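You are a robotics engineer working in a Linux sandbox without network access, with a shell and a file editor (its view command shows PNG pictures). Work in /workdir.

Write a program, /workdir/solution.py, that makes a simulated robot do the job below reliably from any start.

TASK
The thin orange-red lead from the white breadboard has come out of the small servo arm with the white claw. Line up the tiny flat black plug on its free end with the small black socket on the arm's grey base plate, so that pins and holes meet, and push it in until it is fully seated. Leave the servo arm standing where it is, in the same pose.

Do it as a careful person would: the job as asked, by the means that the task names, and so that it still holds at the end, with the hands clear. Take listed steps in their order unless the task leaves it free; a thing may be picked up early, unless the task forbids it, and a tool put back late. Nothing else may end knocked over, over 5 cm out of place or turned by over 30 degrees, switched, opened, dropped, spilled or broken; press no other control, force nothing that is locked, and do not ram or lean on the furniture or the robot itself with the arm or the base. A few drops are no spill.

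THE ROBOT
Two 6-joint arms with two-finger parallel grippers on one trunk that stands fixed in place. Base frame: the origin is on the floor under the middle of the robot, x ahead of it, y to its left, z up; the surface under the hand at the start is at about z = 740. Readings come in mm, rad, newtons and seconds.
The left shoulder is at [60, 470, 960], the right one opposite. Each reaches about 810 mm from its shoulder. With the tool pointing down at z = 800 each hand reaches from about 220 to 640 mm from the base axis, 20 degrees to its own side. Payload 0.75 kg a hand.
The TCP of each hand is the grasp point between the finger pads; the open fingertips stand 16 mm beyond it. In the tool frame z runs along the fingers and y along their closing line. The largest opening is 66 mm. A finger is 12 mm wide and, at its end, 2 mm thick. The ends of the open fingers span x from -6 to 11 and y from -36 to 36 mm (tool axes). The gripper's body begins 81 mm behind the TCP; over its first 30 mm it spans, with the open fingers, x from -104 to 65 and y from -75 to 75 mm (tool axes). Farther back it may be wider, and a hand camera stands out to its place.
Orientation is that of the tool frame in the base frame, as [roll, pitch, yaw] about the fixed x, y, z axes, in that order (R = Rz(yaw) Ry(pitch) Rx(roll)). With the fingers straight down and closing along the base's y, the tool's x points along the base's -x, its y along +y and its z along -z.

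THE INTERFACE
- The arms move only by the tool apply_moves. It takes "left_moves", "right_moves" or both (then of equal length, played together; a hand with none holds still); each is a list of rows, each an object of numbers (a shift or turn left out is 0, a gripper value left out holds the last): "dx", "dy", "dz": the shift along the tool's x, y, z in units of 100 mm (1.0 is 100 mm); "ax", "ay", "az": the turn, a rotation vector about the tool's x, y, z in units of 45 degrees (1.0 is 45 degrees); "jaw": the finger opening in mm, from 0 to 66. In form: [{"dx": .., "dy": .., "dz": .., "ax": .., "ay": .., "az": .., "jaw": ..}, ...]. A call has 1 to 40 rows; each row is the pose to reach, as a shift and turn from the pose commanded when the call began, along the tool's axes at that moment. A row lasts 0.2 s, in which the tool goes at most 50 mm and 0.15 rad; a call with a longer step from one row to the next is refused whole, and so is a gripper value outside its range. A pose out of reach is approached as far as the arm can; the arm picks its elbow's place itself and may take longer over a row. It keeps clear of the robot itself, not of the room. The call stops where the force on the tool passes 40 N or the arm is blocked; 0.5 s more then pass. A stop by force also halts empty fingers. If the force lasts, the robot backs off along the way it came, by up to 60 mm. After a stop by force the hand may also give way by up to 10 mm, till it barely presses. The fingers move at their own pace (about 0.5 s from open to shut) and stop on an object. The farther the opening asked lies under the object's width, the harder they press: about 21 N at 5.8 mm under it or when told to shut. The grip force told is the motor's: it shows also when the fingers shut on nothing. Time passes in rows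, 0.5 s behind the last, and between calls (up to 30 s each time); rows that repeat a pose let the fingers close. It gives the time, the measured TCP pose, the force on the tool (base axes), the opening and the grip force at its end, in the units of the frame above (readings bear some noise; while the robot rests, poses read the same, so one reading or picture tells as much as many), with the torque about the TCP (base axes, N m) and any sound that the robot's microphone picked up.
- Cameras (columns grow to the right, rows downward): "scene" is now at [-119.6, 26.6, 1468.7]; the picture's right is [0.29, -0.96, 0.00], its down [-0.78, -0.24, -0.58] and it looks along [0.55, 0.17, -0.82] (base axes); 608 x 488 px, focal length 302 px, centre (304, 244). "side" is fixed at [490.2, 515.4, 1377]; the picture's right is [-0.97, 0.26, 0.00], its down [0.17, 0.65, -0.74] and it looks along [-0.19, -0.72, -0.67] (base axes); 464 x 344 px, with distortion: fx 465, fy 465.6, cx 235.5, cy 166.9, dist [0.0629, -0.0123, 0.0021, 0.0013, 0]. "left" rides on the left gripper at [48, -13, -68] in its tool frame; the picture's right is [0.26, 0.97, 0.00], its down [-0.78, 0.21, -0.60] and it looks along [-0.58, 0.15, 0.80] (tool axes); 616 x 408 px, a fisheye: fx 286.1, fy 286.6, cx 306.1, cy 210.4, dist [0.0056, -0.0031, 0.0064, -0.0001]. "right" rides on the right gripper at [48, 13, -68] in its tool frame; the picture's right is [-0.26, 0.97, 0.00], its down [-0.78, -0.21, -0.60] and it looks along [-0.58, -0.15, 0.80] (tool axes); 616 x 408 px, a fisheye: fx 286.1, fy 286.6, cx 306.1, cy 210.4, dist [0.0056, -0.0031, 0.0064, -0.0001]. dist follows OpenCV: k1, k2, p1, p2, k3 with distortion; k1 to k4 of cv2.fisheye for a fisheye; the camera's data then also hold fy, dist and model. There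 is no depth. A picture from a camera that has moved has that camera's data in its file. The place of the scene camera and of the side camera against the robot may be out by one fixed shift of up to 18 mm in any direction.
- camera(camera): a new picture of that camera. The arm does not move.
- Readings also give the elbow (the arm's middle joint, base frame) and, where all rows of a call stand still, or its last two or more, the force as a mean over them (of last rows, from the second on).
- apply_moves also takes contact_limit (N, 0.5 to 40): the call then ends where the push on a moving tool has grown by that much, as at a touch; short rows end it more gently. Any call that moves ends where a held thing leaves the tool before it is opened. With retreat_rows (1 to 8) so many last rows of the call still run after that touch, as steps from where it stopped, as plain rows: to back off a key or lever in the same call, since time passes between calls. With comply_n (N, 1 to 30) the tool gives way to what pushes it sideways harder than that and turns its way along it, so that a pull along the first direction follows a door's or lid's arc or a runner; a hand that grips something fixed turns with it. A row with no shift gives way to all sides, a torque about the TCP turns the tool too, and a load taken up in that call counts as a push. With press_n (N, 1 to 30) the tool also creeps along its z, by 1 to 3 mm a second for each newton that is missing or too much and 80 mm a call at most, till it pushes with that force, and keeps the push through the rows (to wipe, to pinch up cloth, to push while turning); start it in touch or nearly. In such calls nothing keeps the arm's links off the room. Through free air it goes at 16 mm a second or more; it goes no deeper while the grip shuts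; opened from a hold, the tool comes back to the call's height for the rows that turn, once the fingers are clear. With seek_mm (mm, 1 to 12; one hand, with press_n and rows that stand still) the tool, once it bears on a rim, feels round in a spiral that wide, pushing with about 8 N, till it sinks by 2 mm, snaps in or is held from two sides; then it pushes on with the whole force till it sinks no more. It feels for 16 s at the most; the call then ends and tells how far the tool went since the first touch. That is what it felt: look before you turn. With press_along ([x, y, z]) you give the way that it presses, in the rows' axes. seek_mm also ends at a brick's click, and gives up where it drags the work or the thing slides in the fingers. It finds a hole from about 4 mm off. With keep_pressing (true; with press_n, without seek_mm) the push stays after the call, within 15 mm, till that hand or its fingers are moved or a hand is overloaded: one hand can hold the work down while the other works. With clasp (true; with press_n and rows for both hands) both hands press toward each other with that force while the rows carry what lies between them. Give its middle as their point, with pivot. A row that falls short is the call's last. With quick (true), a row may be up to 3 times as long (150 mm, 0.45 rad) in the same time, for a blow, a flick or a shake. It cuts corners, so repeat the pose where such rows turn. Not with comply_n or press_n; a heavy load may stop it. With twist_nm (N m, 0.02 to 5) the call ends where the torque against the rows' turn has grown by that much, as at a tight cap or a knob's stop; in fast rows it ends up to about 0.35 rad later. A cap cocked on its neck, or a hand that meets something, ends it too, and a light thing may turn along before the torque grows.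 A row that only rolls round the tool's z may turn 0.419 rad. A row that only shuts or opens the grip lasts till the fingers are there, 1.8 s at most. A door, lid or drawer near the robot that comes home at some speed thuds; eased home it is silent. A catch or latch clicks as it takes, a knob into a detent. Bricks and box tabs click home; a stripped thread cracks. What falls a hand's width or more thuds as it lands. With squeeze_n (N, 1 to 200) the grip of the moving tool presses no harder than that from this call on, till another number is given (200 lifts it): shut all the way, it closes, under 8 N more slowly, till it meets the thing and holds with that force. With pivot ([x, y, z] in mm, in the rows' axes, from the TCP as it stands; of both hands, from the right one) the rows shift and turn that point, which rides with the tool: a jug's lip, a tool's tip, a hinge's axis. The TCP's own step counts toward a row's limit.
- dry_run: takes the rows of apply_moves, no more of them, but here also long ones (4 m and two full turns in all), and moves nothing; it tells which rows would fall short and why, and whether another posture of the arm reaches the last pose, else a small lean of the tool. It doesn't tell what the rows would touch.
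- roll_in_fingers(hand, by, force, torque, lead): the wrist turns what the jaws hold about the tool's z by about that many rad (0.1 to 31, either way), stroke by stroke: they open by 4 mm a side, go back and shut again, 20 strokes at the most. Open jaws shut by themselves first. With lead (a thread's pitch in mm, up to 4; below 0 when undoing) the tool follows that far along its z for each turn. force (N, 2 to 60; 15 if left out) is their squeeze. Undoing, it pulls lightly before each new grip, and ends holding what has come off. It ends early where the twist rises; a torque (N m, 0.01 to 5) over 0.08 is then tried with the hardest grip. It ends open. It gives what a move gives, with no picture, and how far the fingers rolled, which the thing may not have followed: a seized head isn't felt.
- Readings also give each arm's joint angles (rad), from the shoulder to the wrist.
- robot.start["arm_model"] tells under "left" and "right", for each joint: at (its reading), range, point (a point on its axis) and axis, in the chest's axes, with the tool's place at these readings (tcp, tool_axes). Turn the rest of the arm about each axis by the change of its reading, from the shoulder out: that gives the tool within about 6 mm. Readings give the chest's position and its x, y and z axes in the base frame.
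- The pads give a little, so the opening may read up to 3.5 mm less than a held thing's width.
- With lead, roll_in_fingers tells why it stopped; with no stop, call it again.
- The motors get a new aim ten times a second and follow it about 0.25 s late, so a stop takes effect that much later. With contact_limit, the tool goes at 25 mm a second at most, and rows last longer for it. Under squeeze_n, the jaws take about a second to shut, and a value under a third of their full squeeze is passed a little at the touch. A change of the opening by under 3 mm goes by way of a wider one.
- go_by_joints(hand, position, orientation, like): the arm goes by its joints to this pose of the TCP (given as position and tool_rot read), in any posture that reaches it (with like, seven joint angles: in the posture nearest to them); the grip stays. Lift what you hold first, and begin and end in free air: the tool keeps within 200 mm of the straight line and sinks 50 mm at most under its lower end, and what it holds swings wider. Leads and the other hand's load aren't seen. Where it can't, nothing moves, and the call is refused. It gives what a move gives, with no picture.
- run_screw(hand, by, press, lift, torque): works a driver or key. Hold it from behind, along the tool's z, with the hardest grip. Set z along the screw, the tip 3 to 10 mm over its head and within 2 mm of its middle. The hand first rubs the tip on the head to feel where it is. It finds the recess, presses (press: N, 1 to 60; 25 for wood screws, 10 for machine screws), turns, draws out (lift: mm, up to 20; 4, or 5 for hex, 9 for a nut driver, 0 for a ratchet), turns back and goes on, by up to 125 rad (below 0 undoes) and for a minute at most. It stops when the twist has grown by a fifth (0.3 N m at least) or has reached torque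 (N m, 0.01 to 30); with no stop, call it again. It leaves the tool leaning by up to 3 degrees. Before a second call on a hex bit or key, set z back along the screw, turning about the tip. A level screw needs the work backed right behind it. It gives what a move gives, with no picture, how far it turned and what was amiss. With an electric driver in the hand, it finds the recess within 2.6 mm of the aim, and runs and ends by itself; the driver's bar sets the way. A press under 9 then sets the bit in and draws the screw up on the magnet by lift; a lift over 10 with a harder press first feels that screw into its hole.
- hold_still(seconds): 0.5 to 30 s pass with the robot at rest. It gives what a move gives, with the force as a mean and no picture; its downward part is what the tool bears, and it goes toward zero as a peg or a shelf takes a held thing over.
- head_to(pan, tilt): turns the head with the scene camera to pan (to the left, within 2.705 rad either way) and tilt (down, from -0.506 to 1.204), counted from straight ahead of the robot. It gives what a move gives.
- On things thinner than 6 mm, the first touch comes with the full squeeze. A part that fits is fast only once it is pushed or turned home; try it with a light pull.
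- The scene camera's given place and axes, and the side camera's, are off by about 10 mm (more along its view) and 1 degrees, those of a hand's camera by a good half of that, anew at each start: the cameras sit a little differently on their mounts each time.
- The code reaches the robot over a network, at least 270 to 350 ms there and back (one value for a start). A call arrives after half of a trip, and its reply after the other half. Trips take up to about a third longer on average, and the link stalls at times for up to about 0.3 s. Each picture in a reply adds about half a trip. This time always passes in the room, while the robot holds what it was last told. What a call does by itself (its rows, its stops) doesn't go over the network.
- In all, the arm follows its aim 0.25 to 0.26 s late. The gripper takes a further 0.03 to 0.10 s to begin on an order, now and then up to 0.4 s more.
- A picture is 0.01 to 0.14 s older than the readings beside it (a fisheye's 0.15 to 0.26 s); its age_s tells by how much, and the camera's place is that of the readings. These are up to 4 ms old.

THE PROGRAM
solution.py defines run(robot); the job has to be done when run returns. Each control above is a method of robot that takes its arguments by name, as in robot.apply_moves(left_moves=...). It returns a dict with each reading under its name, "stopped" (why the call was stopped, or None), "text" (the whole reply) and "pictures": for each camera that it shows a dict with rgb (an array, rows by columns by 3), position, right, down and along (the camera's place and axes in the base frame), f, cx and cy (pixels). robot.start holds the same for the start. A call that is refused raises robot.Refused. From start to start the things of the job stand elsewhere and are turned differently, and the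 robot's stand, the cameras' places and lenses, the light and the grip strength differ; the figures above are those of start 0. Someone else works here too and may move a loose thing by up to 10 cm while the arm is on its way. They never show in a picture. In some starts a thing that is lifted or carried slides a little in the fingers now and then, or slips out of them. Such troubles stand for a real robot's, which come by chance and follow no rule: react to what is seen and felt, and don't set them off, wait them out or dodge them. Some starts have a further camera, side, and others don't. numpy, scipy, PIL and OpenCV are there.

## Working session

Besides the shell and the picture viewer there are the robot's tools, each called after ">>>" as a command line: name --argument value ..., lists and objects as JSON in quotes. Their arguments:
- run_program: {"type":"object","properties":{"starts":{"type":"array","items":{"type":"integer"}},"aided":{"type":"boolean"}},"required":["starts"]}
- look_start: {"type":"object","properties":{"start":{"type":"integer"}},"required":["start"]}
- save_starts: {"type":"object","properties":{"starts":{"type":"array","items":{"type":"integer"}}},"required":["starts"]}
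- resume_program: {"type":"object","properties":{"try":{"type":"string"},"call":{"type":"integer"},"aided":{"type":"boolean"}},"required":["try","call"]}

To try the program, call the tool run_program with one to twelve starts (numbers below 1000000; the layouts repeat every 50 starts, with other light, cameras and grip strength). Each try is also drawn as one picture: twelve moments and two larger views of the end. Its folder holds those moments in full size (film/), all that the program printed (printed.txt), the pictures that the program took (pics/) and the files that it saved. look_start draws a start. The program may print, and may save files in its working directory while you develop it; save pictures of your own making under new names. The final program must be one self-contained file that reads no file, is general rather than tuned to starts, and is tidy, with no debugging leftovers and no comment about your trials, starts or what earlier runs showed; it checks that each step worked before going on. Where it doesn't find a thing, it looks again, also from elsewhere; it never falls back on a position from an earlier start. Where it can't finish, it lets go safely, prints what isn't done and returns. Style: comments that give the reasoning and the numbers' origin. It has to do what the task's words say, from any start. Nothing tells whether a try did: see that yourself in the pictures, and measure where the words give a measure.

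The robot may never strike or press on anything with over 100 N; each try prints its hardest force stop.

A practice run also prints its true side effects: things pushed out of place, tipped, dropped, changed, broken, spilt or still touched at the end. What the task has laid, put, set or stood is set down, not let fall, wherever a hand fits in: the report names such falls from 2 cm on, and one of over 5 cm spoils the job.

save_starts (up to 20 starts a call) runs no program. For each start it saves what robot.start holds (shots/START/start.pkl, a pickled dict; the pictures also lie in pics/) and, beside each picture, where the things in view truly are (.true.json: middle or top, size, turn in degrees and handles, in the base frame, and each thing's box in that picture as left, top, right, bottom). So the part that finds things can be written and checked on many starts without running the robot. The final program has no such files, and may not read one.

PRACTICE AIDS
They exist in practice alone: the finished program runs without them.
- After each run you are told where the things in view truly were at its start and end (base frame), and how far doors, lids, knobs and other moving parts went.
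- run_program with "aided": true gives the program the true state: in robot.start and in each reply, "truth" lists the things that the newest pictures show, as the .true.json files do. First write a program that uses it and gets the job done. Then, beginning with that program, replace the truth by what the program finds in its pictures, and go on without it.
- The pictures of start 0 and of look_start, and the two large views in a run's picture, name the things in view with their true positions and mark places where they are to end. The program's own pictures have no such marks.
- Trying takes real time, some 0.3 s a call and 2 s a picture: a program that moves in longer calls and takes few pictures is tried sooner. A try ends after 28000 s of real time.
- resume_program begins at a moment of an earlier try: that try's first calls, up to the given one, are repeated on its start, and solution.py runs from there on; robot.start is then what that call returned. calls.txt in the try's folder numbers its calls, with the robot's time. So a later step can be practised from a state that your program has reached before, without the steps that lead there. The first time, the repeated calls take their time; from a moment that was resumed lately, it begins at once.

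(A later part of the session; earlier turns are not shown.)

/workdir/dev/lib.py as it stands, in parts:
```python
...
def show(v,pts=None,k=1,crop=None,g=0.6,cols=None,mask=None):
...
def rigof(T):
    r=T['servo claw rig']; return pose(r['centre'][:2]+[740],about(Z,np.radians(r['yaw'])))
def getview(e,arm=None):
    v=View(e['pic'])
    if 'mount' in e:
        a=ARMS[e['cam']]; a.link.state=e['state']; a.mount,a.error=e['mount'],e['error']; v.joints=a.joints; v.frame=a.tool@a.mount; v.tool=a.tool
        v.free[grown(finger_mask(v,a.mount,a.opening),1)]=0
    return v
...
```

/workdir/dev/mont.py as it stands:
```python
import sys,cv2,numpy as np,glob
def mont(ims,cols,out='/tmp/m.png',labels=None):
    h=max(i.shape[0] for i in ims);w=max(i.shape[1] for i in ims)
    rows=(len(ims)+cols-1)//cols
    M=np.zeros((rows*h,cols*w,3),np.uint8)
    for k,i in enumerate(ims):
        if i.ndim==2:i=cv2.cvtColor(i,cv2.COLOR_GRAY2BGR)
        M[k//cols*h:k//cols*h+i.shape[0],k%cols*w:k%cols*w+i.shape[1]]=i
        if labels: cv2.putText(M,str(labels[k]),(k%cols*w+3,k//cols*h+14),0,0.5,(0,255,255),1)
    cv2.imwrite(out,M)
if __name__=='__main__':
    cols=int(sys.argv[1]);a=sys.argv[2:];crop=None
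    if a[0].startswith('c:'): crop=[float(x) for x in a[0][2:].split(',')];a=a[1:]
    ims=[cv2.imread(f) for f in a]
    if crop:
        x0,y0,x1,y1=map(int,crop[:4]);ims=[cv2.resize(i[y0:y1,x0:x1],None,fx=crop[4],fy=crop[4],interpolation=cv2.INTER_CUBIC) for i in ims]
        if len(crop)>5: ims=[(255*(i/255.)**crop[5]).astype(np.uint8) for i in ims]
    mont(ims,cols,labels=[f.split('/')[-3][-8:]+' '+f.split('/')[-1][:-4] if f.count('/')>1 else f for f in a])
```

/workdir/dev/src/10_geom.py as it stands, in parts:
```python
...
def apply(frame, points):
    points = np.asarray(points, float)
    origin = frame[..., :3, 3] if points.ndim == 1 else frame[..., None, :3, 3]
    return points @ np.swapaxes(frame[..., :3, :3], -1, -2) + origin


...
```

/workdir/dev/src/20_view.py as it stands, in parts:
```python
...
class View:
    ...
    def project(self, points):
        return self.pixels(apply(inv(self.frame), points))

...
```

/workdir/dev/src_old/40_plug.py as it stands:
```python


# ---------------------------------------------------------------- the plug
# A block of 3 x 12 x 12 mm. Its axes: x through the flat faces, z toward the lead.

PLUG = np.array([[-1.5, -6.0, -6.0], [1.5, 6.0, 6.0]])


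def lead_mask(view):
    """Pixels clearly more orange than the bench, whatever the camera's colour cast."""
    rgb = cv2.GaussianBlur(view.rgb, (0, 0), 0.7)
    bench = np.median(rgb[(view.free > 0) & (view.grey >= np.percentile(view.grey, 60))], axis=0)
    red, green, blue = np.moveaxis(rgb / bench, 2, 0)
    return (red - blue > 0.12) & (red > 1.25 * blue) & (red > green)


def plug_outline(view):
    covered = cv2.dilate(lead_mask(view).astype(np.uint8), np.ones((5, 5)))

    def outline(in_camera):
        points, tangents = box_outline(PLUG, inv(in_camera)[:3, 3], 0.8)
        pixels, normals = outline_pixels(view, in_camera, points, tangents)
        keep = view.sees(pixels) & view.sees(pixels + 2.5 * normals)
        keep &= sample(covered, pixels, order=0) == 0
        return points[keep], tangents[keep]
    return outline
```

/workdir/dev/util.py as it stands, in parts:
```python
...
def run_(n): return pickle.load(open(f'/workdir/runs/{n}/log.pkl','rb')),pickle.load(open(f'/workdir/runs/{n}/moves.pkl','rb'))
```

```bash
cd /workdir/dev; cat src/40_plug.py src/50_arm.py src/60_bench.py
```

```text
# ---------------------------------------------------------------- the plug and its lead
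# A block of 3 x 12 x 12 mm. Its axes: z toward the lead, x through the flat faces and
# away from the side to which the lead arches.

PLUG = np.array([[-1.5, -6.0, -6.0], [1.5, 6.0, 6.0]])
LEAD_HEIGHT = 45.0  # the lead arches about 30 mm high from a standing plug
LEAD_STEP = 4.0


def sphere(count):
    """Evenly spread unit vectors."""
    z, round_ = np.linspace(-1, 1, count), 2.39996 * np.arange(count)
    return np.c_[np.sqrt(1 - z * z) * np.cos(round_), np.sqrt(1 - z * z) * np.sin(round_), z]


def plug_outline(view):
    covered = grown(view.orange > 0.5, 2)

    def outline(in_camera):
        points, tangents = box_outline(PLUG, inv(in_camera)[:3, 3], 0.8)
        pixels, normals = outline_pixels(view, in_camera, points, tangents)
        keep = view.sees(pixels) & view.sees(pixels + 2.5 * normals) & ~sample(covered, pixels, order=0)
        return points[keep], tangents[keep]
    return outline


def plug_spots(view):
    """Middles of lone black spots of the plug's size, and how surely a lead runs up to each."""
    black = (view.black > 0.5).astype(np.uint8)
    joined = cv2.morphologyEx(black, cv2.MORPH_OPEN, np.ones((2, 2)))
    joined = cv2.morphologyEx(joined, cv2.MORPH_CLOSE, np.ones((7, 7)))  # the lead may cross it
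    _, labels, stats, middles = cv2.connectedComponentsWithStats(joined * view.free)
    scale = length(view.on_level(middles, TABLE) - view.frame[:3, 3]) / view.focal[0]
    area, span = stats[:, 4] * scale ** 2, stats[:, 2:4].max(axis=1) * scale
    spots = np.flatnonzero((area > 20) & (area < 500) & (span > 7) & (span < 36) & (scale < 4))
    wire, weights = view.orange * ~grown(black, 1), []
    for k in spots:
        (x, y), r = middles[k].astype(int), int(25 / scale[k])
        patch = np.s_[max(y - r, 0):y + r + 1, max(x - r, 0):x + r + 1]
        lead = wire[patch].sum() * scale[k] ** 2
        clutter = black[patch][~grown(labels[patch] == k, 2)].sum() * scale[k] ** 2
        weights.append((0.3 + 0.7 * min(lead / 20, 1)) / (1 + clutter / 100))
    return middles[spots], np.array(weights)


def plug_places(views):
    """Points that look like the plug in two views or more, the likeliest first."""
    spots = [(k, view.frame[:3, 3], view.frame[:3, :3] @ ray)
             for k, view in enumerate(views) for ray in view.rays(plug_spots(view)[0])]
    found = []
    for (i, a, u), (j, b, v) in itertools.combinations(spots, 2):
        if i == j or u @ v > 0.985:
            continue
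        s, t = np.linalg.lstsq(np.c_[u, -v], b - a, rcond=None)[0]
        point = (a + s * u + b + t * v) / 2
        if min(s, t) > 60 and length(a + s * u - point) < 3 and point[2] > TABLE - 8:
            votes = np.zeros(len(views))
            for k, eye, ray in spots:
                votes[k] = max(votes[k], 1 - length(np.cross(point - eye, ray)) / 10)
            found.append((votes.sum(), point))
    places = []
    for _, point in sorted(found, key=lambda entry: -entry[0]):
        if all(length(point - place) > 15 for place in places):
            places.append(point)
    return places


def fit_plug(views, near):
    """The plug's pose from close views, and the share of its outline that fits.

    The last view counts as exact; the others' frames are shifted to agree with it.
    """
    ups = sphere(300)
    ups = pointing_down(np.arctan2(ups[:, 1], ups[:, 0]), np.arccos(-ups[:, 2]))
    guesses = pose(near, (ups[:, None] @ about(Z, np.radians(np.arange(0, 180, 12)))).reshape(-1, 3, 3))
    body = apply(guesses, np.stack(combinations([0], [-5.3, 0, 5.3], [-5.3, 0, 5.3]), axis=1))
    stub = apply(guesses, [[0, 0, 8], [0, 0, 10], [0, 0, 12]])
    score = 0
    for view in views:
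        solid, wire = (cv2.GaussianBlur(part, (0, 0), 1.5) for part in (np.maximum(view.black, 0.6 * view.orange), view.orange))
        on_body, on_stub = view.project(body), view.project(stub)
        score = score + np.max([sample(solid, on_body + slide).mean(axis=1) + 0.3 * sample(wire, on_stub + slide).mean(axis=1)
                                for slide in itertools.product(range(-4, 5, 2), repeat=2)], axis=0)
    outlines = [plug_outline(view) for view in views]
    spread = [3, 3, 3, 0.3, 0.3, 0.3] + [0.8] * 3 * (len(views) - 1) + [0.05] * 3

    def placed(guess, k):
        return lambda x: inv(shifted(views[k].frame, x[6 + 3 * k:9 + 3 * k])) @ guess @ from_twist(x)

    fits = []
    for _ in range(5):
        guess = guesses[np.argmax(score)]
        sights = [(view, placed(guess, k), outlines[k]) for k, view in enumerate(views)]
        x = np.zeros(len(spread))
        for reaches in ((5, 4, 3, 2), (3, 2, 2)):
            x[6:] -= np.concatenate([view.frame[:3, :3] @ best_slide(view, place(x), outline) for view, place, outline in sights])
            x, _, share = fit_outlines(sights, spread, reaches, x)
        fits.append((share + score.max() / len(views), share, guess @ from_twist(x), x[6:].reshape(-1, 3)))
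        score[(guesses[:, :3, 2] @ guess[:3, 2] > 0.93) & (np.abs(guesses[:, :3, 0] @ guess[:3, 0]) > 0.93)] = 0
    _, share, plug, shifts = max(fits, key=lambda fit: fit[0])
    for view, shift in zip(views, shifts):
        view.frame = shifted(view.frame, shift)
    # The flat faces are square, so only the lead tells which side is the top.
    sides = plug @ pose(axes=about(X, np.arange(4) * np.pi / 2))
    return max(sides, key=lambda side: trace_lead(views, side, 6)[1] + 0.5 * side[2, 2]), share


def trace_lead(views, plug, steps=45):
    """Points along the lead from the plug on, as far as two views or more show it, and their score."""
    wires = [np.minimum(1.3 * cv2.GaussianBlur(view.orange, (0, 0), 1.5), 1) for view in views]
    fan = sphere(1200)
    paths, scores = apply(plug, [[[0, 0, 6 - LEAD_STEP], [0, 0, 6]]]), np.zeros(1)
    for _ in range(steps):
        straight = unit(paths[:, -1] - paths[:, -2]) @ fan.T
        old, way = np.nonzero(straight > 0.75)
        points = paths[old, -1] + LEAD_STEP * fan[way]
        pixels = [view.project(points) for view in views]
        seen = np.sum([view.sees(at) for view, at in zip(views, pixels)], axis=0)
        support = np.sum([sample(wire, at, mode="constant") for wire, at in zip(wires, pixels)], axis=0) / np.maximum(seen, 2)
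        total = scores[old] + support - 2 * (1 - straight[old, way])
        # A beam of the best paths bridges places where the views leave two ways open.
        best = np.argsort(-total)[:40]
        best = best[(support[best] > 0.55) & (points[best, 2] > TABLE - 3)]
        if not len(best):
            break
        paths, scores = np.concatenate([paths[old[best]], points[best, None]], axis=1), total[best]
    return paths[0, 1:], scores[0]


def facing_right(plug, lead):
    arch = apply(inv(plug), lead[2:7])[:, 0].mean()
    return plug @ pose(axes=about(Z, np.pi * (arch > 0)))


# ---------------------------------------------------------------- the robot's arms

# The hand behind the fingers, within the spans of the robot's description: the block on
# its back, the rails, the camera and the wrist.
HAND = boxes([-104, -27, -135, -30, 27, -85], [-35, -75, -111, 35, 75, -81],
             [30, -30, -100, 65, 30, -62], [-35, -38, -230, 45, 38, -111])
WHOLE_HAND = np.vstack([HAND, boxes([-32, -38, -81, 32, 38, -30], [-18, -22, -30, 18, 22, 16])])
HAND_SKIN = np.vstack([box_skin(box, 18) for box in HAND])
FINGER_SKIN = np.vstack([np.linspace(a, b, 10) for a in FINGER_BLADE[:4] for b in FINGER_BLADE[4:]] + [FINGER_ROOT])

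STIFFNESS = np.array([135.0, 135, 135, 25, 55, 10])  # N m / rad


def apart(a, b):
    """How far the hand's extremities move, on average, from one tool pose to the other."""
    marks = [FINGERTIP, [-80, 0, -100], [0, 75, -100], [0, -75, -100]]
    return length(apply(a, marks) - apply(b, marks)).mean(axis=-1)


class Link:
    """The robot, with its newest readings and whether the plug was last heard to go in."""

    def __init__(self, robot):
        self.robot, self.state, self.snapped = robot, robot.start, False

    def call(self, name, **arguments):
        try:
            self.state = getattr(self.robot, name)(**arguments)
        except self.robot.Refused as reason:
            raise Failed(f"{name} was refused: {reason}") from reason
        for sound in re.findall(r"\b(snap|pop)\b", self.state["text"]):
            self.snapped = sound == "snap"
        return self.state

    def picture(self, camera):
        return View(self.robot.camera(camera=camera)["pictures"][camera])


class Arm:
    """One arm. Joint vectors are the motors' readings; tool poses are where the hand truly is.

    The two differ by error: an offset for each joint and a small shift of the tool.
    """

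    def __init__(self, link, hand):
        self.link, self.hand = link, hand
        self.side = 1 if hand == "right" else -1
        model = link.robot.start["arm_model"][hand]
        points = np.array(model["point"])
        self.shoulder = points[1] + link.robot.start["chest position"]
        self.lengths = length(np.diff([points[1], points[3], points[5], model["tcp"]], axis=0))
        self.crank = np.arccos((points[3, 2] - points[1, 2]) / self.lengths[0]) - model["at"][1]
        self.limits = np.delete(model["range"], 2, axis=0)  # the third joint listed is fixed
        self.rest = pose([380, self.shoulder[1], TABLE + 260], pointing_down(0))
        self.mount = nominal_mount(hand)
        self.error = np.zeros(9)
        self.bias = np.zeros(6)
        self.command = self.command_for(self.joints)

    def forward(self, q):
        q = np.moveaxis(q, -1, 0)
        yawed = about(Z, self.side * q[0])
        upper, fore = yawed @ about(Y, q[1] + self.crank), yawed @ about(Y, q[1] + q[2])
        tool = fore @ about(Z, self.side * q[3]) @ about(Y, q[4]) @ about(Z, self.side * q[5])
        return pose(self.shoulder + sum(a * link[..., 2] for a, link in zip(self.lengths, (upper, fore, tool))), tool)

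    def inverse(self, tool):
        upper, fore, hand = self.lengths
        x, y, z = np.moveaxis(apply(tool, [0, 0, -hand]) - self.shoulder, -1, 0)
        bend = np.arccos(np.clip((x * x + y * y + z * z - upper ** 2 - fore ** 2) / (2 * upper * fore), -1, 1))
        yaw = np.arctan2(y, x)
        pitch = np.arctan2(np.hypot(x, y), z) - np.arctan2(fore * np.sin(bend), upper + fore * np.cos(bend))
        rest = about(Y, -pitch - bend) @ about(Z, -yaw) @ tool[..., :3, :3]
        return np.stack([self.side * yaw, pitch - self.crank, bend + self.crank,
                         self.side * np.arctan2(rest[..., 1, 2], rest[..., 0, 2]),
                         np.arccos(np.clip(rest[..., 2, 2], -1, 1)),
                         self.side * np.arctan2(rest[..., 2, 1], -rest[..., 2, 0])], axis=-1)

    def true_pose(self, q, error=None):
        error = self.error if error is None else error
        return self.forward(q + error[:6]) @ pose(error[6:])

    def joints_for(self, tool):
        return self.inverse(tool @ pose(-self.error[6:])) - self.error[:6]

    def strain(self, q):
        """0 for an easy posture, more toward a straight elbow or wrist, inf if out of reach."""
        bend, pitch = q[..., 2] - self.crank, q[..., 4]
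        within = ((q > self.limits[:, 0] + 0.06) & (q < self.limits[:, 1] - 0.06)).all(axis=-1)
        cost = (np.maximum(0.95 - bend, 0) / 0.3) ** 2 + (np.maximum(0.6 - pitch, 0) / 0.3) ** 2
        return np.where(within & (bend > 0.5) & (pitch > 0.3) & (np.abs(q[..., 3]) < 2.0), cost, np.inf)

    def sweep(self, a, b):
        """Tool poses from a to b: the fingertips go straight while each joint turns about evenly."""
        start, end = self.joints_for(np.array([a, b]))
        count = int(max(apart(a, b) / 10, np.abs(end - start).max() / 0.1)) + 2
        tools = self.true_pose(np.linspace(start, end, count))
        return shifted(tools, np.linspace(apply(a, FINGERTIP), apply(b, FINGERTIP), count) - apply(tools, FINGERTIP))

    def can_follow(self, tools):
        q = self.joints_for(tools)
        return np.abs(np.diff(q, axis=0)).max() < 0.25 and ((q[1:] > self.limits[:, 0]) & (q[1:] < self.limits[:, 1])).all()

    def command_for(self, q, way=0.0):
        """The command that brings the joints to q when they move by way.

        Readings against commands show a sag and, round it, a band in which a joint sticks
        (rad). At the shoulder both grow with the reach.
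        """
        reach = length(apply(self.forward(q), [0, 0, -self.lengths[2]])[:2] - self.shoulder[:2]) / 550
        sag = np.array([0, 0.029 * reach, 0.006, 0, 0, 0])
        band = np.array([0.002, 0.003 + 0.019 * reach, 0.006, 0.003, 0.004, 0.003])
        return np.clip(q - sag + self.bias + band * np.clip(way / 0.002, -1, 1), *self.limits.T)

    def reading(self, name):
        return self.link.state[f"{self.hand}_{name}"]

    @property
    def joints(self):
        axes = Rotation.from_euler("xyz", self.reading("tool_rot")).as_matrix()
        return self.inverse(pose(self.reading("position"), axes))

    @property
    def tool(self):
        return self.true_pose(self.joints)

    @property
    def opening(self):
        return self.reading("gripper_width")

    def jump(self, q):
        """An absolute move through free air; it also makes sure what the robot was last told."""
        target = self.forward(self.command_for(q))
        self.link.call("go_by_joints", hand=self.hand, position=target[:3, 3].tolist(),
                       orientation=Rotation.from_matrix(target[:3, :3]).as_euler("xyz").tolist(),
                       like=np.insert(q, 2, 0).tolist())
        self.command = self.command_for(q)

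    def play(self, commands, jaw=None):
        """Runs straight in the joints from command to command, in rows well within the limits."""
        fine = [self.command]
        for q in commands:
            way = self.forward(np.linspace(fine[-1], q, 11))
            steps = 10 * to_twist(inv(way[:-1]) @ way[1:])
            count = int(max(length(steps[:, :3]).max() / 35, length(steps[:, 3:]).max() / 0.11)) + 1
            fine += list(np.linspace(fine[-1], q, count + 1)[1:])
        for first in range(1, len(fine), 40):
            part = np.array(fine[first:first + 40])
            steps = to_twist(inv(self.forward(self.command)) @ self.forward(part)) / np.repeat([100, np.pi / 4], 3)
            grip = {} if jaw is None else {"jaw": float(jaw)}
            rows = [dict(zip(("dx", "dy", "dz", "ax", "ay", "az"), step), **grip) for step in steps.tolist()]
            reply = self.link.call("apply_moves", **{f"{self.hand}_moves": rows})
            if reply["stopped"] or "short by" in reply["text"]:
                # Rows count from the commanded pose, and the robot has just changed that.
                self.command = self.joints
                self.jump(self.joints)
                raise Failed(f"the {self.hand} hand did not get there: {reply['stopped'] or 'out of reach'}")
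            self.command = part[-1]

    def follow(self, tools, jaw=None):
        """Moves through tool poses, aiming past each by the sag and the friction."""
        path = self.joints_for(tools)
        commands = [self.command_for(q, q - before) for before, q in zip([self.joints, *path], path)]
        self.play([*commands, commands[-1]], jaw)

    def creep(self, tool, jaw=None, push=(0, 0, 0)):
        """One short, exact step, with the fingertips pushing by push (N).

        What a free step misses by is learnt as bias for the next ones.
        """
        goal = self.joints_for(tool)
        tips = apply(self.forward(goal + 1e-5 * np.eye(7, 6)), FINGERTIP)
        aim = goal + (tips[:6] - tips[6]) / 1e-2 @ push / STIFFNESS
        self.play([self.command_for(aim, aim - self.joints)], jaw)
        if not np.any(push):
            self.bias = np.clip(self.bias + 0.3 * (goal - self.joints), -0.015, 0.015)

    def grip(self, jaw, rows=3):
        self.play([self.command] * rows, jaw)

    def look(self):
        view = self.link.picture(self.hand)
        view.joints = self.joints
        view.frame = self.tool @ self.mount
        view.free[grown(finger_mask(view, self.mount, self.opening), 1)] = 0
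        return view


# ---------------------------------------------------------------- the bench

# The breadboard lies on a black disc, and its knob board reaches 170 mm from the disc's
# middle; the hands keep out of that circle on every side.
DISC = boxes([-64, -25, 4, 64, 25, 50], [-25, -64, 4, 25, 64, 50], [-49, -49, 4, 49, 49, 50])
CONTROLLER = boxes([-80, -80, 0, 80, 80, 95], [-170, -75, 0, 170, 75, 45],
                   [-75, -170, 0, 75, 170, 45], [-130, -130, 0, 130, 130, 45])
DECK = boxes([-300, -700, 0, 190, 700, 840])
MARGIN = 15.0  # a moving hand trails its path by up to a centimetre


class Bench:
    """Where things stand, and how the hands get about between them."""

    def __init__(self, link):
        self.link = link
        self.arms = [Arm(link, hand) for hand in HANDS]
        self.rig = self.controller = None
        self.random = np.random.default_rng(0)

    def other(self, arm):
        return self.arms[arm is self.arms[0]]

    def clearance(self, tools, opening, beside=None):
        """The least gap between a hand and everything else, the other hand at beside included.

        Fingertips may come down to the bench and the socket, so those count 20 mm farther.
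        """
        finger = FINGER_SKIN + [0, opening / 2, 0]
        skin = np.vstack([finger, finger * [1, -1, 1], HAND_SKIN])
        spare = 20.0 * (skin[:, 2] > -20)
        in_rig = apply(inv(self.rig) @ tools, skin)
        gaps = [box_distance(in_rig, TOWER), in_rig[..., 2] + spare, box_distance(in_rig, FOOT) + spare,
                box_distance(apply(inv(self.controller) @ tools, skin), CONTROLLER),
                box_distance(apply(tools, skin), DECK)]
        if beside is not None:
            gaps.append(box_distance(apply(inv(beside) @ tools, skin), WHOLE_HAND, 75.0) - 15)
        return np.min(gaps, axis=(0, -1))

    def route(self, arm, goal, opening, allowed):
        """Tool poses, 10 mm apart, that lead clear of everything to goal, by up to two detours.

        allowed tells for places of the fingertips whether the way may pass there.
        """
        beside, ends = self.other(arm).tool, np.array([arm.tool, goal])
        gaps = self.clearance(ends, opening, beside)

        def leg(a, b):
            tools = arm.sweep(a, b)
            # Close to either end the hand needs no more room than it has there.
            needed = np.minimum(MARGIN, (gaps - 2 + 0.2 * apart(tools[:, None], ends)).min(axis=1))
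            if (arm.can_follow(tools) and allowed(apply(tools[1:-1], FINGERTIP)).all()
                    and (self.clearance(tools, opening, beside) >= needed).all()):
                return list(tools[1:])
            return []

        if direct := leg(*ends):
            return np.array(direct)
        scatter = self.random.normal(size=(6000, 6)) * self.random.uniform(0.1, 1, (6000, 1))
        vias = self.random.choice(arm.sweep(*ends), 6000)
        vias = vias @ pose(FINGERTIP) @ from_twist(scatter * [0, 0, 0, 0.4, 0.5, 0.7]) @ pose(-FINGERTIP)
        vias = shifted(vias, scatter[:, :3] * [110, 110, 60])
        vias = vias[np.isfinite(arm.strain(arm.joints_for(vias))) & allowed(apply(vias, FINGERTIP))][:1500]
        vias = vias[self.clearance(vias, opening, beside) > MARGIN]
        firsts, lasts = [], []
        for via in vias[np.argsort(apart(vias[:, None], ends).sum(axis=1))]:
            first, last = leg(ends[0], via), leg(via, goal)
            if first and last:
                return np.array(first + last)
            firsts += [first] * bool(first)
            lasts += [[via] + last] * bool(last)
        if firsts and lasts:
            spans = apart(np.array([first[-1] for first in firsts])[:, None], np.array([last[0] for last in lasts]))
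            for i, j in zip(*np.unravel_index(np.argsort(spans, axis=None)[:3000], spans.shape)):
                if between := leg(firsts[i][-1], lasts[j][0]):
                    return np.array(firsts[i] + between + lasts[j][1:])
        raise Failed(f"the {arm.hand} hand has no clear way")

    def travel(self, arm, goal, jaw=66.0):
        """Takes the empty hand to goal, above the lead."""
        lowest = min(TABLE + LEAD_HEIGHT, apply(arm.tool, FINGERTIP)[2], apply(goal, FINGERTIP)[2]) - 3
        path = self.route(arm, goal, max(jaw, arm.opening), lambda tips: tips[:, 2] > lowest)
        arm.follow(path[::-3][::-1], jaw)

    def park(self, arm):
        if length((arm.tool - arm.rest)[:3, 3]) > 50:
            self.travel(arm, arm.rest)

    def view_of(self, arm, target, distances, earlier=(), margin=25.0, small=False):
        """Goes to look at the target, from a direction unlike those of the earlier views."""
        heading, lean, distance = combinations(np.radians(np.arange(0, 360, 15)), (0, 0.2, 0.4, 0.6, 0.75), distances)
        axes = pointing_down(heading, lean)
        gaze = axes @ unit(np.array([-0.25, -0.1 * arm.side, 1.0]))  # free of the fingers
        tools = pose(target - distance[:, None] * gaze, axes) @ pose(-arm.mount[:3, 3])
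        joints, beside = arm.joints_for(tools), self.other(arm).tool
        cost = 0.15 * arm.strain(joints) + (distance - distances[0]) / 200 + 0.08 * length(joints - arm.joints) - 0.1 * lean
        cost -= np.min([np.full(len(gaze), 0.8)] + [length(gaze - unit(target - view.frame[:3, 3])) for view in earlier], axis=0)
        cost[apply(tools, FINGERTIP)[:, 2] < TABLE + LEAD_HEIGHT + 5] = np.inf
        for frame, solids in [(beside, WHOLE_HAND)] + [(self.rig, TOWER)] * small:
            # A dark thing is lost both behind another one and in front of it.
            origin, rays = apply(inv(frame), target), gaze @ frame[:3, :3]
            cost[np.isfinite(hits(origin, -rays, solids, 6.0))] = np.inf
            cost[np.isfinite(hits(origin, rays, solids, 10.0))] += 1.0
        if small:
            cost += np.isfinite(hits(origin, rays, RIG[:2], 10.0)) - 0.5 * np.minimum(lean, 0.6)
        for best in np.argsort(cost)[:np.isfinite(cost).sum()]:
            if self.clearance(tools[best], 66, beside) > margin:
                self.travel(arm, tools[best])
                return arm.look()
        raise Failed(f"the {arm.hand} hand cannot get a view of {np.round(target)}")
```

```bash
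cd /workdir/dev; cat src/70_survey.py lib.py util.py t_plan.py vp.py; ls ../runs; ls ../runs/029*
```

```text
# ---------------------------------------------------------------- finding things

# How far an arm may be off: the described 2 to 6 degrees lie mostly in the wrist.
ERROR_SPREAD = np.array([0.015, 0.015, 0.015, 0.04, 0.04, 0.04, 0.5, 0.5, 1.5])
RIG_MIDDLE = np.array([15.0, 0.0, 45.0])


def on_bench(place):
    return pose([place[0], place[1], TABLE], about(Z, place[2]))


def within_reach(points):
    return (points[..., 0] > 240) & (points[..., 0] < 760) & (np.abs(points[..., 1]) < 450)


class Survey(Bench):
    """The bench together with the means to find what is on it.

    The servo arm doubles as a calibration target: each view of it gives the hand's true
    pose against it, and all such sightings together give its place and the arms' errors.
    """

    def __init__(self, link):
        super().__init__(link)
        self.sightings, self.places, self.misfit = [], np.zeros((0, 3)), 0.0
        self.recent = []

    def survey(self):
        for arm in self.arms:
            arm.jump(arm.inverse(arm.rest))
        trouble = "the scene camera does not show the servo arm"
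        for pan, tilt in ((0.0, 0.9), (-0.25, 1.05)):
            self.link.call("head_to", pan=pan, tilt=tilt)
            scene = self.link.picture("scene")
            for rig in self.rig_candidates(scene):
                self.rig, self.controller = rig, self.controller_in(scene, rig)
                try:
                    for arm in self.by_distance(rig[:3, 3]):
                        self.calibrate(arm)
                except Failed as failure:
                    trouble = str(failure)
                    self.park(arm)
                    continue
                # The scene camera misplaces the breadboard by about as much as the servo arm.
                self.controller = shifted(self.controller, np.clip((self.rig - rig)[:3, 3], -20, 20) / 2)
                return
        raise Failed(trouble)

    def by_distance(self, point):
        return sorted(self.arms, key=lambda arm: length(arm.shoulder - point))

    def rig_candidates(self, scene):
        turns, found = np.radians(np.arange(0, 360, 8)), []
        for seed in itertools.product((350, 550), (-300, -100, 100, 300), [0]):
            _, rig = match_shape(scene, RIG, on_bench(seed), 110, turns)
            score, rig = match_shape(scene, RIG, rig, 20, turns)
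            in_camera = inv(scene.frame) @ rig
            sight = (scene, lambda x: in_camera @ pose([*x[:2], 0], about(Z, x[2])), rig_outline(scene))
            found.append((score + fit_outlines([sight], [10, 10, 0.1], (3, 2, 2))[2], rig))
        best = []
        for _, rig in sorted(found, key=lambda entry: -entry[0]):
            if within_reach(rig[:3, 3]) and all(length((rig - old)[:3, 3]) > 30 for old in best):
                best.append(rig)
        return best[:2]

    def controller_in(self, scene, rig):
        scene = copy.copy(scene)
        taken = scene.silhouette(rig, RIG)
        for arm in self.arms:
            taken |= scene.silhouette(arm.tool, WHOLE_HAND)
        scene.grey = np.where(grown(taken, 8), scene.bench.mean(), scene.grey)
        found = [match_shape(scene, DISC, on_bench(seed), 110, [0.0])
                 for seed in itertools.product((450, 650), range(-300, 301, 200), [0])]
        return max(found, key=lambda entry: entry[0] + within_reach(entry[1][:3, 3]))[1]

    def calibrate(self, arm):
        """Finds where the arm's camera sits on the hand, and where the hand truly is."""
        views, fitted, mounted = [], 0, False
        while fitted < 4:
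            if len(views) == fitted + 3:
                raise Failed(f"the {arm.hand} hand's pictures do not match the servo arm")
            view = self.view_of(arm, apply(self.rig, RIG_MIDDLE), (250, 280, 310), views, margin=45.0)
            views.append(view)
            if not mounted:
                # Two openings tell the camera's distance from the fingers.
                shots = [(view, arm.opening)]
                arm.grip(30)
                mount, share = fit_mount(arm.hand, shots + [(arm.look(), arm.opening)])
                if share < 0.75:
                    continue
                arm.mount, mounted = mount, True
            fitted += self.sight_rig(arm, view)
        self.recent += [(arm, view) for view in views]
        self.park(arm)

    def sight_rig(self, arm, view):
        """Takes in a view of the whole servo arm; tells whether the model fitted it."""
        view.frame = arm.true_pose(view.joints) @ arm.mount
        for reach, turns in ((60, range(-10, 11, 5)), (130, range(0, 360, 8))):
            _, guess = match_shape(view, RIG, self.rig, reach, np.radians(turns))
            _, guess = match_shape(view, RIG, guess, 25, np.radians(range(-12, 13, 4)))
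            in_camera = inv(view.frame) @ guess @ pose(RIG_MIDDLE)
            sight = (view, lambda x: in_camera @ from_twist(x) @ pose(-RIG_MIDDLE), rig_outline(view))
            fits = [fit_outlines([sight], np.repeat([10, 0.06], 3), (12, 10, 7, 5, 3, 2, 2), np.r_[offset, 0, 0, 0])
                    for offset in np.vstack([np.zeros(3), 8 * sphere(6)])]
            x, covariance, share = max(fits, key=lambda fit: fit[2])
            if share > 0.75:
                # Beyond the fit's own doubt, the arm's model is good to 0.5 mm and 0.2 degrees.
                weight = np.linalg.cholesky(inv(4 * covariance + np.diag(np.repeat([0.5, 0.0035], 3) ** 2))).T
                self.add_sighting(arm, view.joints, arm.mount @ in_camera @ from_twist(x), weight)
                return True
        return False

    def add_sighting(self, arm, joints, in_tool, weight):
        def residuals(x):
            errors, places = x[:18].reshape(2, 9), x[18:].reshape(-1, 3)
            misses = [w @ to_twist(inv(on_bench(places[k]) @ pose(RIG_MIDDLE)) @ a.true_pose(q, errors[self.arms.index(a)]) @ seen)
                      for a, q, seen, w, k in self.sightings]
            return np.concatenate([*misses, *(errors / ERROR_SPREAD)])

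        def solve(places):
            self.sightings[-1][-1] = len(places) - 1
            start = np.concatenate([*(a.error for a in self.arms), *places])
            return least_squares(residuals, start, x_scale="jac")

        self.sightings.append([arm, joints, in_tool, weight, 0])
        fit = solve(self.places) if len(self.places) else None
        if fit is None or fit.cost > self.misfit + 40:
            # No error of the arms explains this sighting: the servo arm stands somewhere new.
            rig = arm.true_pose(joints) @ in_tool @ pose(-RIG_MIDDLE)
            fit = solve([*self.places, [*rig[:2, 3], np.arctan2(rig[1, 0], rig[0, 0])]])
        self.arms[0].error, self.arms[1].error = fit.x[:18].reshape(2, 9)
        self.places, self.misfit = fit.x[18:].reshape(-1, 3), fit.cost
        self.rig = on_bench(self.places[-1])

    def could_be_plug(self, points):
        return (within_reach(points) & (box_distance(apply(inv(self.rig), points), np.vstack([RIG, TOWER])) > 3)
                & (length(apply(inv(self.controller), points)[..., :2]) > 140))

    def likely_places(self):
        """Where on the bench the recent views suggest the plug, the likeliest first."""
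        points, weights = np.zeros((0, 3)), np.zeros(0)
        for arm, view in self.recent:
            view.frame = arm.true_pose(view.joints) @ arm.mount
            pixels, sure = plug_spots(view)
            found = view.on_level(pixels, TABLE + 6)
            keep = self.could_be_plug(found) & ~sample(grown(view.silhouette(self.rig, np.vstack([RIG, TOWER])), 3), pixels, order=0)
            points, weights = np.vstack([points, found[keep]]), np.r_[weights, sure[keep]]
        places = []
        while len(points):
            close = length(points[:, None] - points) < 20
            best = np.argmax(close @ weights + 0.1 * weights)
            if close[best] @ weights > 0.5:
                places.append(points[best])
            points, weights = points[~close[best]], weights[~close[best]]
        return places

    def find_plug(self, expected):
        """The plug's pose and its lead."""
        for place in itertools.chain([] if expected is None else [expected], self.search()):
            try:
                return self.inspect(self.take_turn(place), place)
            except Failed as failure:
                print(failure)
        raise Failed("the plug is nowhere to be seen")

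    def search(self):
        """Looks over the bench, part by part, and yields the places that may hold the plug."""
        here, there = self.rig[:3, 3], self.controller[:3, 3]
        across = np.cross(unit(there - here), [0, 0, 100])
        for share, side in ((0.35, -0.7), (0.3, 0.5), (0, -1), (0, 1), (0.6, -1.5), (-0.3, 0), (0.6, 1.2)):
            target = here + share * (there - here) + side * across
            target[0] = np.clip(target[0], 320, 600)
            arm, views = self.take_turn(target), []
            for _ in range(2):
                views.append(self.view_of(arm, target, (280, 320, 360), views))
            self.recent += [(arm, view) for view in views]
            places, self.recent = self.likely_places(), []
            yield from places[:2]

    def take_turn(self, point):
        arm, other = self.by_distance(point)
        self.park(other)
        return arm

    def inspect(self, arm, near):
        """The plug's pose and its lead, from three close views that agree."""
        views = []
        for _ in range(6):
            views.append(self.view_of(arm, near + [0, 0, 8], (150, 180, 215), views[-3:], small=True))
            self.recent.append((arm, views[-1]))
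            places = [p for p in plug_places(views[-3:]) if self.could_be_plug(p) and length(p - near) < 130]
            places.sort(key=lambda place: length(place - near) > 25)
            if len(views) < 3:
                continue
            if not places and len(views) > 3:
                break
            for place in places[:2]:
                trial = [copy.copy(view) for view in views[-3:]]
                plug, share = fit_plug(trial, place)
                lead, _ = trace_lead(trial, plug)
                if len(lead) > 5 and share > 0.6:
                    aimed, near = length(place - near) < 40, place
                    if aimed and share > 1.0 - 0.04 * len(views):
                        return facing_right(plug, lead), lead
                    break
        raise Failed(f"close views show no plug near {np.round(near)}")
import glob as _g
from util import *
for _f in sorted(_g.glob('/workdir/dev/src/*.py')): exec(compile(open(_f).read(),_f,'exec'))
def toolpose(st,h): return pose(st[h+'_position'],Rotation.from_euler('xyz',st[h+'_tool_rot']).as_matrix())
def show(v,pts=None,k=1,crop=None,g=0.6,cols=None,mask=None):
    im=gam(np.ascontiguousarray(v.rgb[:,:,::-1]),g)
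    if mask is not None:
        im=im.copy(); cv2.drawContours(im,cv2.findContours(mask.astype(np.uint8),cv2.RETR_LIST,cv2.CHAIN_APPROX_NONE)[0],-1,(255,100,0),1)
    x0,y0,x1,y1=[int(a) for a in crop] if crop is not None else (0,0,im.shape[1],im.shape[0])
    im=cv2.warpAffine(im,np.array([[k,0,(.5-x0)*k-.5],[0,k,(.5-y0)*k-.5]]),(int((x1-x0)*k),int((y1-y0)*k)),flags=cv2.INTER_CUBIC)
    if pts is not None:
        for i,p in enumerate(pts):
            if np.all(np.abs(p)<3000): cv2.circle(im,(int(round((p[0]-x0+.5)*k-.5)),int(round((p[1]-y0+.5)*k-.5))),1 if k>1.5 else 0,(0,255,0) if cols is None else cols[i],-1)
    return im
def tw(T):
    t=to_twist(T); return np.r_[t[:3],np.degrees(t[3:])]
class R_: pass
def fakearm(hand,s=3):
    r=R_(); r.start=shot(s); return Arm(Link(r),hand)
def turn(x=0.,y=0.,z=0.): return Rotation.from_rotvec([x,y,z]).as_matrix()
def rigof(T):
    r=T['servo claw rig']; return pose(r['centre'][:2]+[740],about(Z,np.radians(r['yaw'])))
def getview(e,arm=None):
    v=View(e['pic'])
    if 'mount' in e:
        a=ARMS[e['cam']]; a.link.state=e['state']; a.mount,a.error=e['mount'],e['error']; v.joints=a.joints; v.frame=a.tool@a.mount; v.tool=a.tool
        v.free[grown(finger_mask(v,a.mount,a.opening),1)]=0
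    return v
ARMS={h:fakearm(h) for h in HANDS}
def DBG(*a): print(*[np.round(x,2) if isinstance(x,float) else np.round(x,1) if isinstance(x,np.ndarray) else x for x in a])
def DBG2(*a): pass
import sys; sys.path.insert(0,'/workdir/dev')
import pickle,glob,json,numpy as np,cv2
from mont import mont
from scipy.spatial.transform import Rotation as Rot
np.set_printoptions(precision=2,suppress=True,linewidth=180)
def load(n):
    return pickle.load(open(glob.glob(f'/workdir/runs/{n:03d}_*')[0]+'/log.pkl','rb'))
def gam(im,g=0.55): return (255*(im/255.)**g).astype(np.uint8)
def bgr(e): return np.ascontiguousarray(e['pic']['rgb'][:,:,::-1])
def truth(s):
    T={}
    for f in glob.glob(f'/workdir/shots/{s}/pics/*.true.json'):
        for t in json.load(open(f))['things']: T[t['name']]=t
    return T
def shot(s): return pickle.load(open(f'/workdir/shots/{s}/start.pkl','rb'))
def grid(im,x0,y0,x1,y1,k,step=20):
    o=cv2.resize(im[y0:y1,x0:x1],None,fx=k,fy=k,interpolation=cv2.INTER_CUBIC)
    for x in range((x0+step-1)//step*step,x1,step):
        X=int((x-x0+.5)*k); cv2.putText(o,str(x),(X-12,10),0,0.35,(255,0,0),1)
        for y in range((y0+step-1)//step*step,y1,step):
            Y=int((y-y0+.5)*k); cv2.drawMarker(o,(X,Y),(255,255,0),0,5,1); cv2.putText(o,str(y),(0,Y+3),0,0.35,(255,0,0),1)
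    return o
K=dict(f=286.1,fy=286.6,cx=306.1,cy=210.4,dist=[0.0056,-0.0031,0.0064,-0.0001])
def fproj(P,K=K):
    P=np.asarray(P,float); r=np.hypot(P[...,0],P[...,1])+1e-12; t=np.arctan2(r,P[...,2]); k=K['dist']; t2=t*t
    d=t*(1+t2*(k[0]+t2*(k[1]+t2*(k[2]+t2*k[3]))))/r
    return np.stack([K['f']*d*P[...,0]+K['cx'],K['fy']*d*P[...,1]+K['cy']],-1)
def fray(uv,K=K):
    uv=np.asarray(uv,float); x=(uv[...,0]-K['cx'])/K['f']; y=(uv[...,1]-K['cy'])/K['fy']; d=np.hypot(x,y)+1e-12; t=d.copy(); k=K['dist']
    for _ in range(6): t2=t*t; t=d/(1+t2*(k[0]+t2*(k[1]+t2*(k[2]+t2*k[3]))))
    return np.stack([x/d*np.sin(t),y/d*np.sin(t),np.cos(t)],-1)
def campose(p):
    R=np.stack([p['right'],p['down'],p['along']],1); return np.array(p['position'],float),Rot.from_matrix(R).as_matrix()
def Rz(a): return Rot.from_euler('z',a).as_matrix()
def Ex(w): return Rot.from_rotvec(w).as_matrix()
def Lg(R): return Rot.from_matrix(R).as_rotvec()
def run_(n): return pickle.load(open(f'/workdir/runs/{n}/log.pkl','rb')),pickle.load(open(f'/workdir/runs/{n}/moves.pkl','rb'))
from lib import *
import time
S={0:(414,-9,-151,517,95,15),1:(406,-114,-22,390,66,-50),2:(391,-72,-109,413,40,-84),3:(468,-194,42,422,-70,41),4:(445,-194,-107,376,93,7),5:(359,-158,98,381,77,31),6:(475,-115,-103,341,33,133),7:(433,1,112,501,182,-157),8:(448,-88,-63,435,144,71),9:(523,-168,-73,397,-14,-20),10:(441,-59,-17,408,172,26),11:(465,-59,40,419,208,49),12:(369,-105,75,411,97,-97),13:(459,-60,-50,334,-57,102),14:(396,-113,-87,416,80,-91),15:(473,-77,-105,320,96,-55),16:(386,-99,29,416,111,-100),17:(447,-98,-148,347,-22,-37),19:(405,-70,-175,457,115,85)}
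def lead_of(run):
    k=pickle.load(open(f'/workdir/runs/{run}/s.pkl','rb'))['k']; l=apply(inv(k['plug']),k['lead'])
    return l*[-np.sign(l[6,0]),np.sign(l[15,1]),1]
CURL,STRAIGHT=lead_of('023_start5'),lead_of('024_start7')
r=R_(); r.start=shot(7); DISCS={s:np.array(truth(s)['knob board']['centre'][:2])+76 if 'knob board' in truth(s) else np.array([650,310]) for s in S}
def setup(s,disc,cls=None):
    B=(cls or Planner)(Link(r)); B.rig=on_bench([s[0],s[1],np.radians(s[2])]); B.controller=on_bench([*disc,0])
    plug=pose([s[3],s[4],746],about(Z,np.radians(s[5]))); e=apply(inv(plug),B.controller[:3,3])
    return B,plug,apply(plug,(CURL if e[0]>0 else STRAIGHT)*[1,np.sign(e[1]),1])
def desc(g,plug):
    if g.arm is None: return 'none'
    z=g.tool[:3,2]; return f"{g.cost:.1f} {g.arm.hand} w{g.width:.0f} lean {np.degrees(np.arcsin(-g.tool[2,0])):.0f} open {g.opening:.0f}"
def trial(i,s,disc):
    B,plug,lead=setup(s,disc); t=time.time(); g=B.plan_grip(plug,lead); o=f"{i} d{length((B.rig@SEAT-B.controller)[:3,3]):.0f} {desc(g,plug)}"; c=g.cost
    if g.cost>2.5:
        B.at_rest=(plug,lead); d=B.plan_drag(lead)
        if d.cost+1.2<g.cost:
            sh=apply(d.end,FINGERTIP)-apply(d.start,FINGERTIP); a=B.controller[:3,3]; sw=wrapped(bearing(plug[:3,3]+sh-a)-bearing(plug[:3,3]-a))
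            M=pose(plug[:3,3]+sh,about(Z,.6*sw))@pose(-plug[:3,3]); g=B.plan_grip(M@plug,apply(M,lead)); c=g.cost
            o+=f" | drag {d.cost:.1f} {d.arm.hand} {sh[:2].round()} -> {desc(g,plug)}"
    return c,o+f" {time.time()-t:.0f}s"
if __name__=='__main__':
    if len(sys.argv)==1:
        for i,s in S.items(): print(trial(i,s,DISCS[i])[1])
    else:
        rng=np.random.default_rng(1); K=list(S); C=[]
        while len(C)<int(sys.argv[1]):
            a,b,c=rng.choice(K,3); s=np.r_[np.array(S[a][:2])-DISCS[a]+DISCS[c],rng.uniform(-180,180),np.array(S[b][3:5])-DISCS[b]+DISCS[c],S[b][5]].round()
            if box_distance(apply(inv(on_bench([*s[:2],np.radians(s[2])])),[[*s[3:5],746]]),boxes([-60,-55,0,172,55,100]))[0]<45: continue
            cost,o=trial(len(C),s,DISCS[c]); C.append(cost)
            if cost>5.5: print(s.astype(int),o)
        print(np.histogram(C,[0,1,2,3,4,5.5,8,99,np.inf])[0])
from lib import *
# strips of the pick and in-hand pictures: vp.py run [run...]
rows=[]
for n in sys.argv[1:]:
    L,M=run_(n); ims=[]
    for e in L:
        if e['tag'] in('pick','sight_held','sight_socket'):
            v=getview(e); p=e['truth']['servo lead rig plug']; c=v.pixels(apply(inv(e['mount']),FINGERTIP))
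            im=show(v,k=1.6,crop=(int(c[0])-75,int(c[1])-115,int(c[0])+75,int(c[1])+35),g=0.55)
            cv2.putText(im,f"{e['n']} {np.array(p['centre'],int)} y{p['yaw']:.0f} t{p['tilt']}",(2,12),0,0.4,(255,0,0),1); ims.append(im)
    ims=ims[:12]; ims+=[0*ims[0]]*(-len(ims)%6); rows+=[np.hstack(ims[i:i+6]) for i in range(0,len(ims),6)]
cv2.imwrite('/tmp/a.png',np.vstack(rows))
002_start1
003_start1
004_start1
005_start3
006_start3
007_start3
008_start3
009_start3
010_start3
011_start3
012_start3
013_start12
014_start12
014_start8
015_start8
016_start8
017_start8
018_start8
019_start0
019_start13
019_start15
019_start17
019_start5
019_start7
020_start15
021_start0
021_start13
021_start17
021_start5
021_start7
022_start5
023_start5
024_start7
025_start7
026_start5
027_start2
028_start0
028_start1
028_start12
028_start4
028_start7
029_start0
029_start1
029_start4
../runs/029_start0:
calls.txt
detail.txt
film
film.png
log.pkl
moves.pkl
pics
printed.txt
s.pkl
solution.py

../runs/029_start1:
calls.txt
detail.txt
film
film.png
log.pkl
moves.pkl
pics
printed.txt
s.pkl
solution.py

../runs/029_start4:
calls.txt
detail.txt
film
film.png
log.pkl
moves.pkl
pics
printed.txt
s.pkl
solution.py
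```

```bash
cd /workdir/dev; cat > /tmp/d.py <<'E'
from lib import *
ims=[]
for n in ('027_start2','028_start0','028_start12','029_start0','029_start1'):
    L,M=run_(n)
    for e in L:
        pass
    e=L[-1]; v=getview(e); rig=rigof(e['truth']); c=v.project(apply(rig,[0,0,20])); print(n,e['tag'],c)
    ims.append(show(v,v.project(apply(rig,[[x,y,16.6] for x in np.linspace(-37,37,20) for y in (-52.7,-32.5)])),k=1.6,crop=(int(c[0])-120,int(c[1])-120,int(c[0])+120,int(c[1])+120),g=0.8))
ims.append(0*ims[0])
cv2.imwrite('/tmp/a.png',np.vstack([np.hstack(ims[:3]),np.hstack(ims[3:])]))
E
cp /tmp/d.py d.py; python d.py; cat ../runs/029_start0/printed.txt; cat ../runs/029_start1/printed.txt; cat ../runs/029_start1/detail.txt | tail -40
```

```text
027_start2 view_of [376.25 120.27]
028_start0 view_of [271.27 131.55]
028_start12 view_of [278.91  41.16]
029_start0 view_of [272.22 129.61]
029_start1 view_of [346.89  84.6 ]
stored s.pkl 27
[37] [518.3  95.7 745.8] yaw 14 tilt 2 43 grip 8.5 left w3 lean -12 open 17
dragged 4.98 left [442.4 206.5 745.2] -34.0
[58] [436.  218.1 745.4] yaw 8 tilt 2 46 grip 3.6 left w3 lean -25 open 11
approach [ 0.  -0.1  0.4] [-0.8  0.8 -0.2] 0.76
held 2.4 [1.4 0.  0.6] [-0.5 -2.3 -0.2] 0.96
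held 2.4 [ 0.   0.  -0.1] [ 0.1 -0.4  0. ] 0.85
socket [ 0.4 -0.4 -0.4] [ 0.2 -0.3 -0.2] 0.65
  [90] ['heard: snap']
snapped at step 9
DONE
stored s.pkl 28
[38] [393.2  66.5 745.1] yaw -50 tilt 1 44 grip 1.0 left w3 lean 45 open 11
approach [1.  1.4 1.9] [-0.9 -0.7 -0.6] 0.99
held 2.2 [-0.4 -0.   0.8] [-0.1  0.5  0.1] 0.95
held 2.2 [-0.1  0.   0.3] [-0.2 -0.4  0.1] 0.96
socket [0.7 0.1 1.5] [ 0.  -0.6 -0.7] 0.61
  [65] ['heard: snap']
snapped at step 5
  [68] ['heard: pop']
[79] [362.6 -26.5 746. ] yaw -53 tilt 11 46 grip 1.3 left w3 lean 40 open 11
approach [ 1.  -0.9 -0.1] [-0.3 -0.6 -1.1] 0.99
held 2.2 [ 0.9  0.1 -0.1] [0.2 1.4 0.4] 0.95
held 2.2 [-0.   0.   0.1] [0.  0.2 0.1] 0.95
socket [ 0.7 -0.5  1.2] [-0.1 -0.8 -0.5] 0.6
  [107] ['heard: snap']
snapped at step 5
  [110] ['heard: pop']
close views show no plug near [363. -27. 746.]
close views show no plug near [489. 131. 746.]
[155] [ 331.8 -133.7  746.2] yaw -17 tilt 24 46 grip 1.1 right w12 lean 29 open 20
approach [ 0.1 -0.4  0.9] [ 0.1 -0.4 -0.7] 0.87
held 11.5 [ 1.  -0.   0.5] [-1.4 -1.2  3.1] 0.93
socket [ 0.1 -0.6 -0.9] [-0.1 -0.  -0.1] 0.72
  [180] ['heard: snap']
snapped at step 5
DONE
41 approach [ 1.41 -1.07  0.53] [-0.85 -0.13 -0.75] 0.98
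43 approach [0.96 1.45 2.11] [-0.9 -0.6 -0.5] 0.9896907216494846
54 held [405.2  74.4 765. ] yaw -51 tilt 2 TRUE [401.0, 74.0, 765.0] inrig [-75.1 172.4  25. ] yaw -50.0 tilt 2
56 held [386.8   5.  769.7] yaw -38 tilt 2 TRUE [382.0, 5.0, 769.0] inrig [-66.8 101.3  29. ] yaw -37.0 tilt 2
59 hover [-58.   20.8  32.2] yaw 1 tilt 1 TRUE [360.0, -73.0, 772.0] inrig [-58.   20.8  32. ] yaw -22.0 tilt 1
60 ins 0 [-2.95 -0.03  8.34  0.12  0.33  0.06] [-16.5, 18.1, 4.2]
61 ins 1 [-1.   -0.5   4.72  0.12  0.25  0.15] [-17.9, 18.2, 5.9]
62 ins 2 [-0.56 -0.72  3.48 -0.32  0.08 -0.02] [-10.8, 11.4, 4.4]
63 ins 3 [ 0.78 -0.04  4.16 -0.11 -0.14 -0.22] [-6.0, 4.9, 1.1]
64 ins 4 [ 1.45 -0.09  3.66 -0.22 -0.26  0.02] [7.4, -6.5, 2.0]
65 ins 5 [ 0.39  0.66 -0.12  0.13  0.03  0.08] [0.5, -0.5, 5.0]
83 approach [ 1.11 -0.9  -0.48] [-0.75 -0.73 -0.41] 0.9795918367346939
85 approach [ 1.39 -4.11 -2.24] [-0.72 -0.15 -1.24] 0.99
96 held [372.1 -19.2 762.6] yaw -54 tilt 12 TRUE [368.0, -19.0, 762.0] inrig [-70.8  73.8  22. ] yaw -54.0 tilt 12
98 held [370.6 -28.1 764.7] yaw -50 tilt 11 TRUE [367.0, -28.0, 764.0] inrig [-68.4  65.1  24. ] yaw -49.0 tilt 10
101 hover [-58.7  21.6  29.2] yaw 1 tilt 1 TRUE [359.0, -72.0, 770.0] inrig [-59.3  21.3  30. ] yaw -21.0 tilt 2
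102 ins 0 [-1.45  0.03  8.11  0.35  0.09 -0.16] [-17.3, 17.9, 4.6]
103 ins 1 [ 1.28 -0.85  7.14  0.07 -0.43  0.02] [-4.2, 3.9, 3.7]
104 ins 2 [ 0.3  -0.7   4.55 -0.04 -0.04 -0.14] [1.1, -2.6, 3.7]
105 ins 3 [ 0.57 -0.37  3.75 -0.14 -0.13  0.06] [9.9, -12.3, -1.0]
106 ins 4 [ 0.42  0.25  3.13 -0.03 -0.26 -0.12] [-0.7, 4.1, 3.6]
107 ins 5 [-0.39  0.18  0.52 -0.02  0.13  0.06] [-12.0, 15.8, 5.9]
158 approach [ 0.11 -0.45  0.48] [-0.15 -0.3  -0.54] 0.8979591836734694
160 approach [-0.07 -0.29  1.83] [-0.45 -1.32 -0.19] 0.898989898989899
171 held [ 321.9 -133.7  762.1] yaw -20 tilt 26 TRUE [318.0, -135.0, 762.0] inrig [-74.6 -51.1  22. ] yaw -24.0 tilt 24
174 hover [-58.2  19.5  33.7] yaw 0 tilt 0 TRUE [359.0, -75.0, 772.0] inrig [-57.9  19.6  32. ] yaw -26.0 tilt 2
175 ins 0 [ 0.24 -0.42  9.01  0.   -0.04  0.1 ] [-8.5, -8.8, 4.4]
176 ins 1 [0.43 0.93 7.31 0.29 0.07 0.  ] [-5.2, -4.2, 4.6]
177 ins 2 [ 0.58  0.09  4.8   0.06 -0.09 -0.12] [3.1, 2.7, 6.0]
178 ins 3 [ 0.24 -0.19  3.29 -0.11 -0.08 -0.12] [-2.0, -4.0, 3.9]
179 ins 4 [-0.44 -0.63  1.89  0.01 -0.13 -0.05] [1.3, 1.3, 4.3]
180 ins 5 [-0.24  0.08  2.18  0.01  0.09 -0.05] [-11.3, -14.9, 3.4]
```

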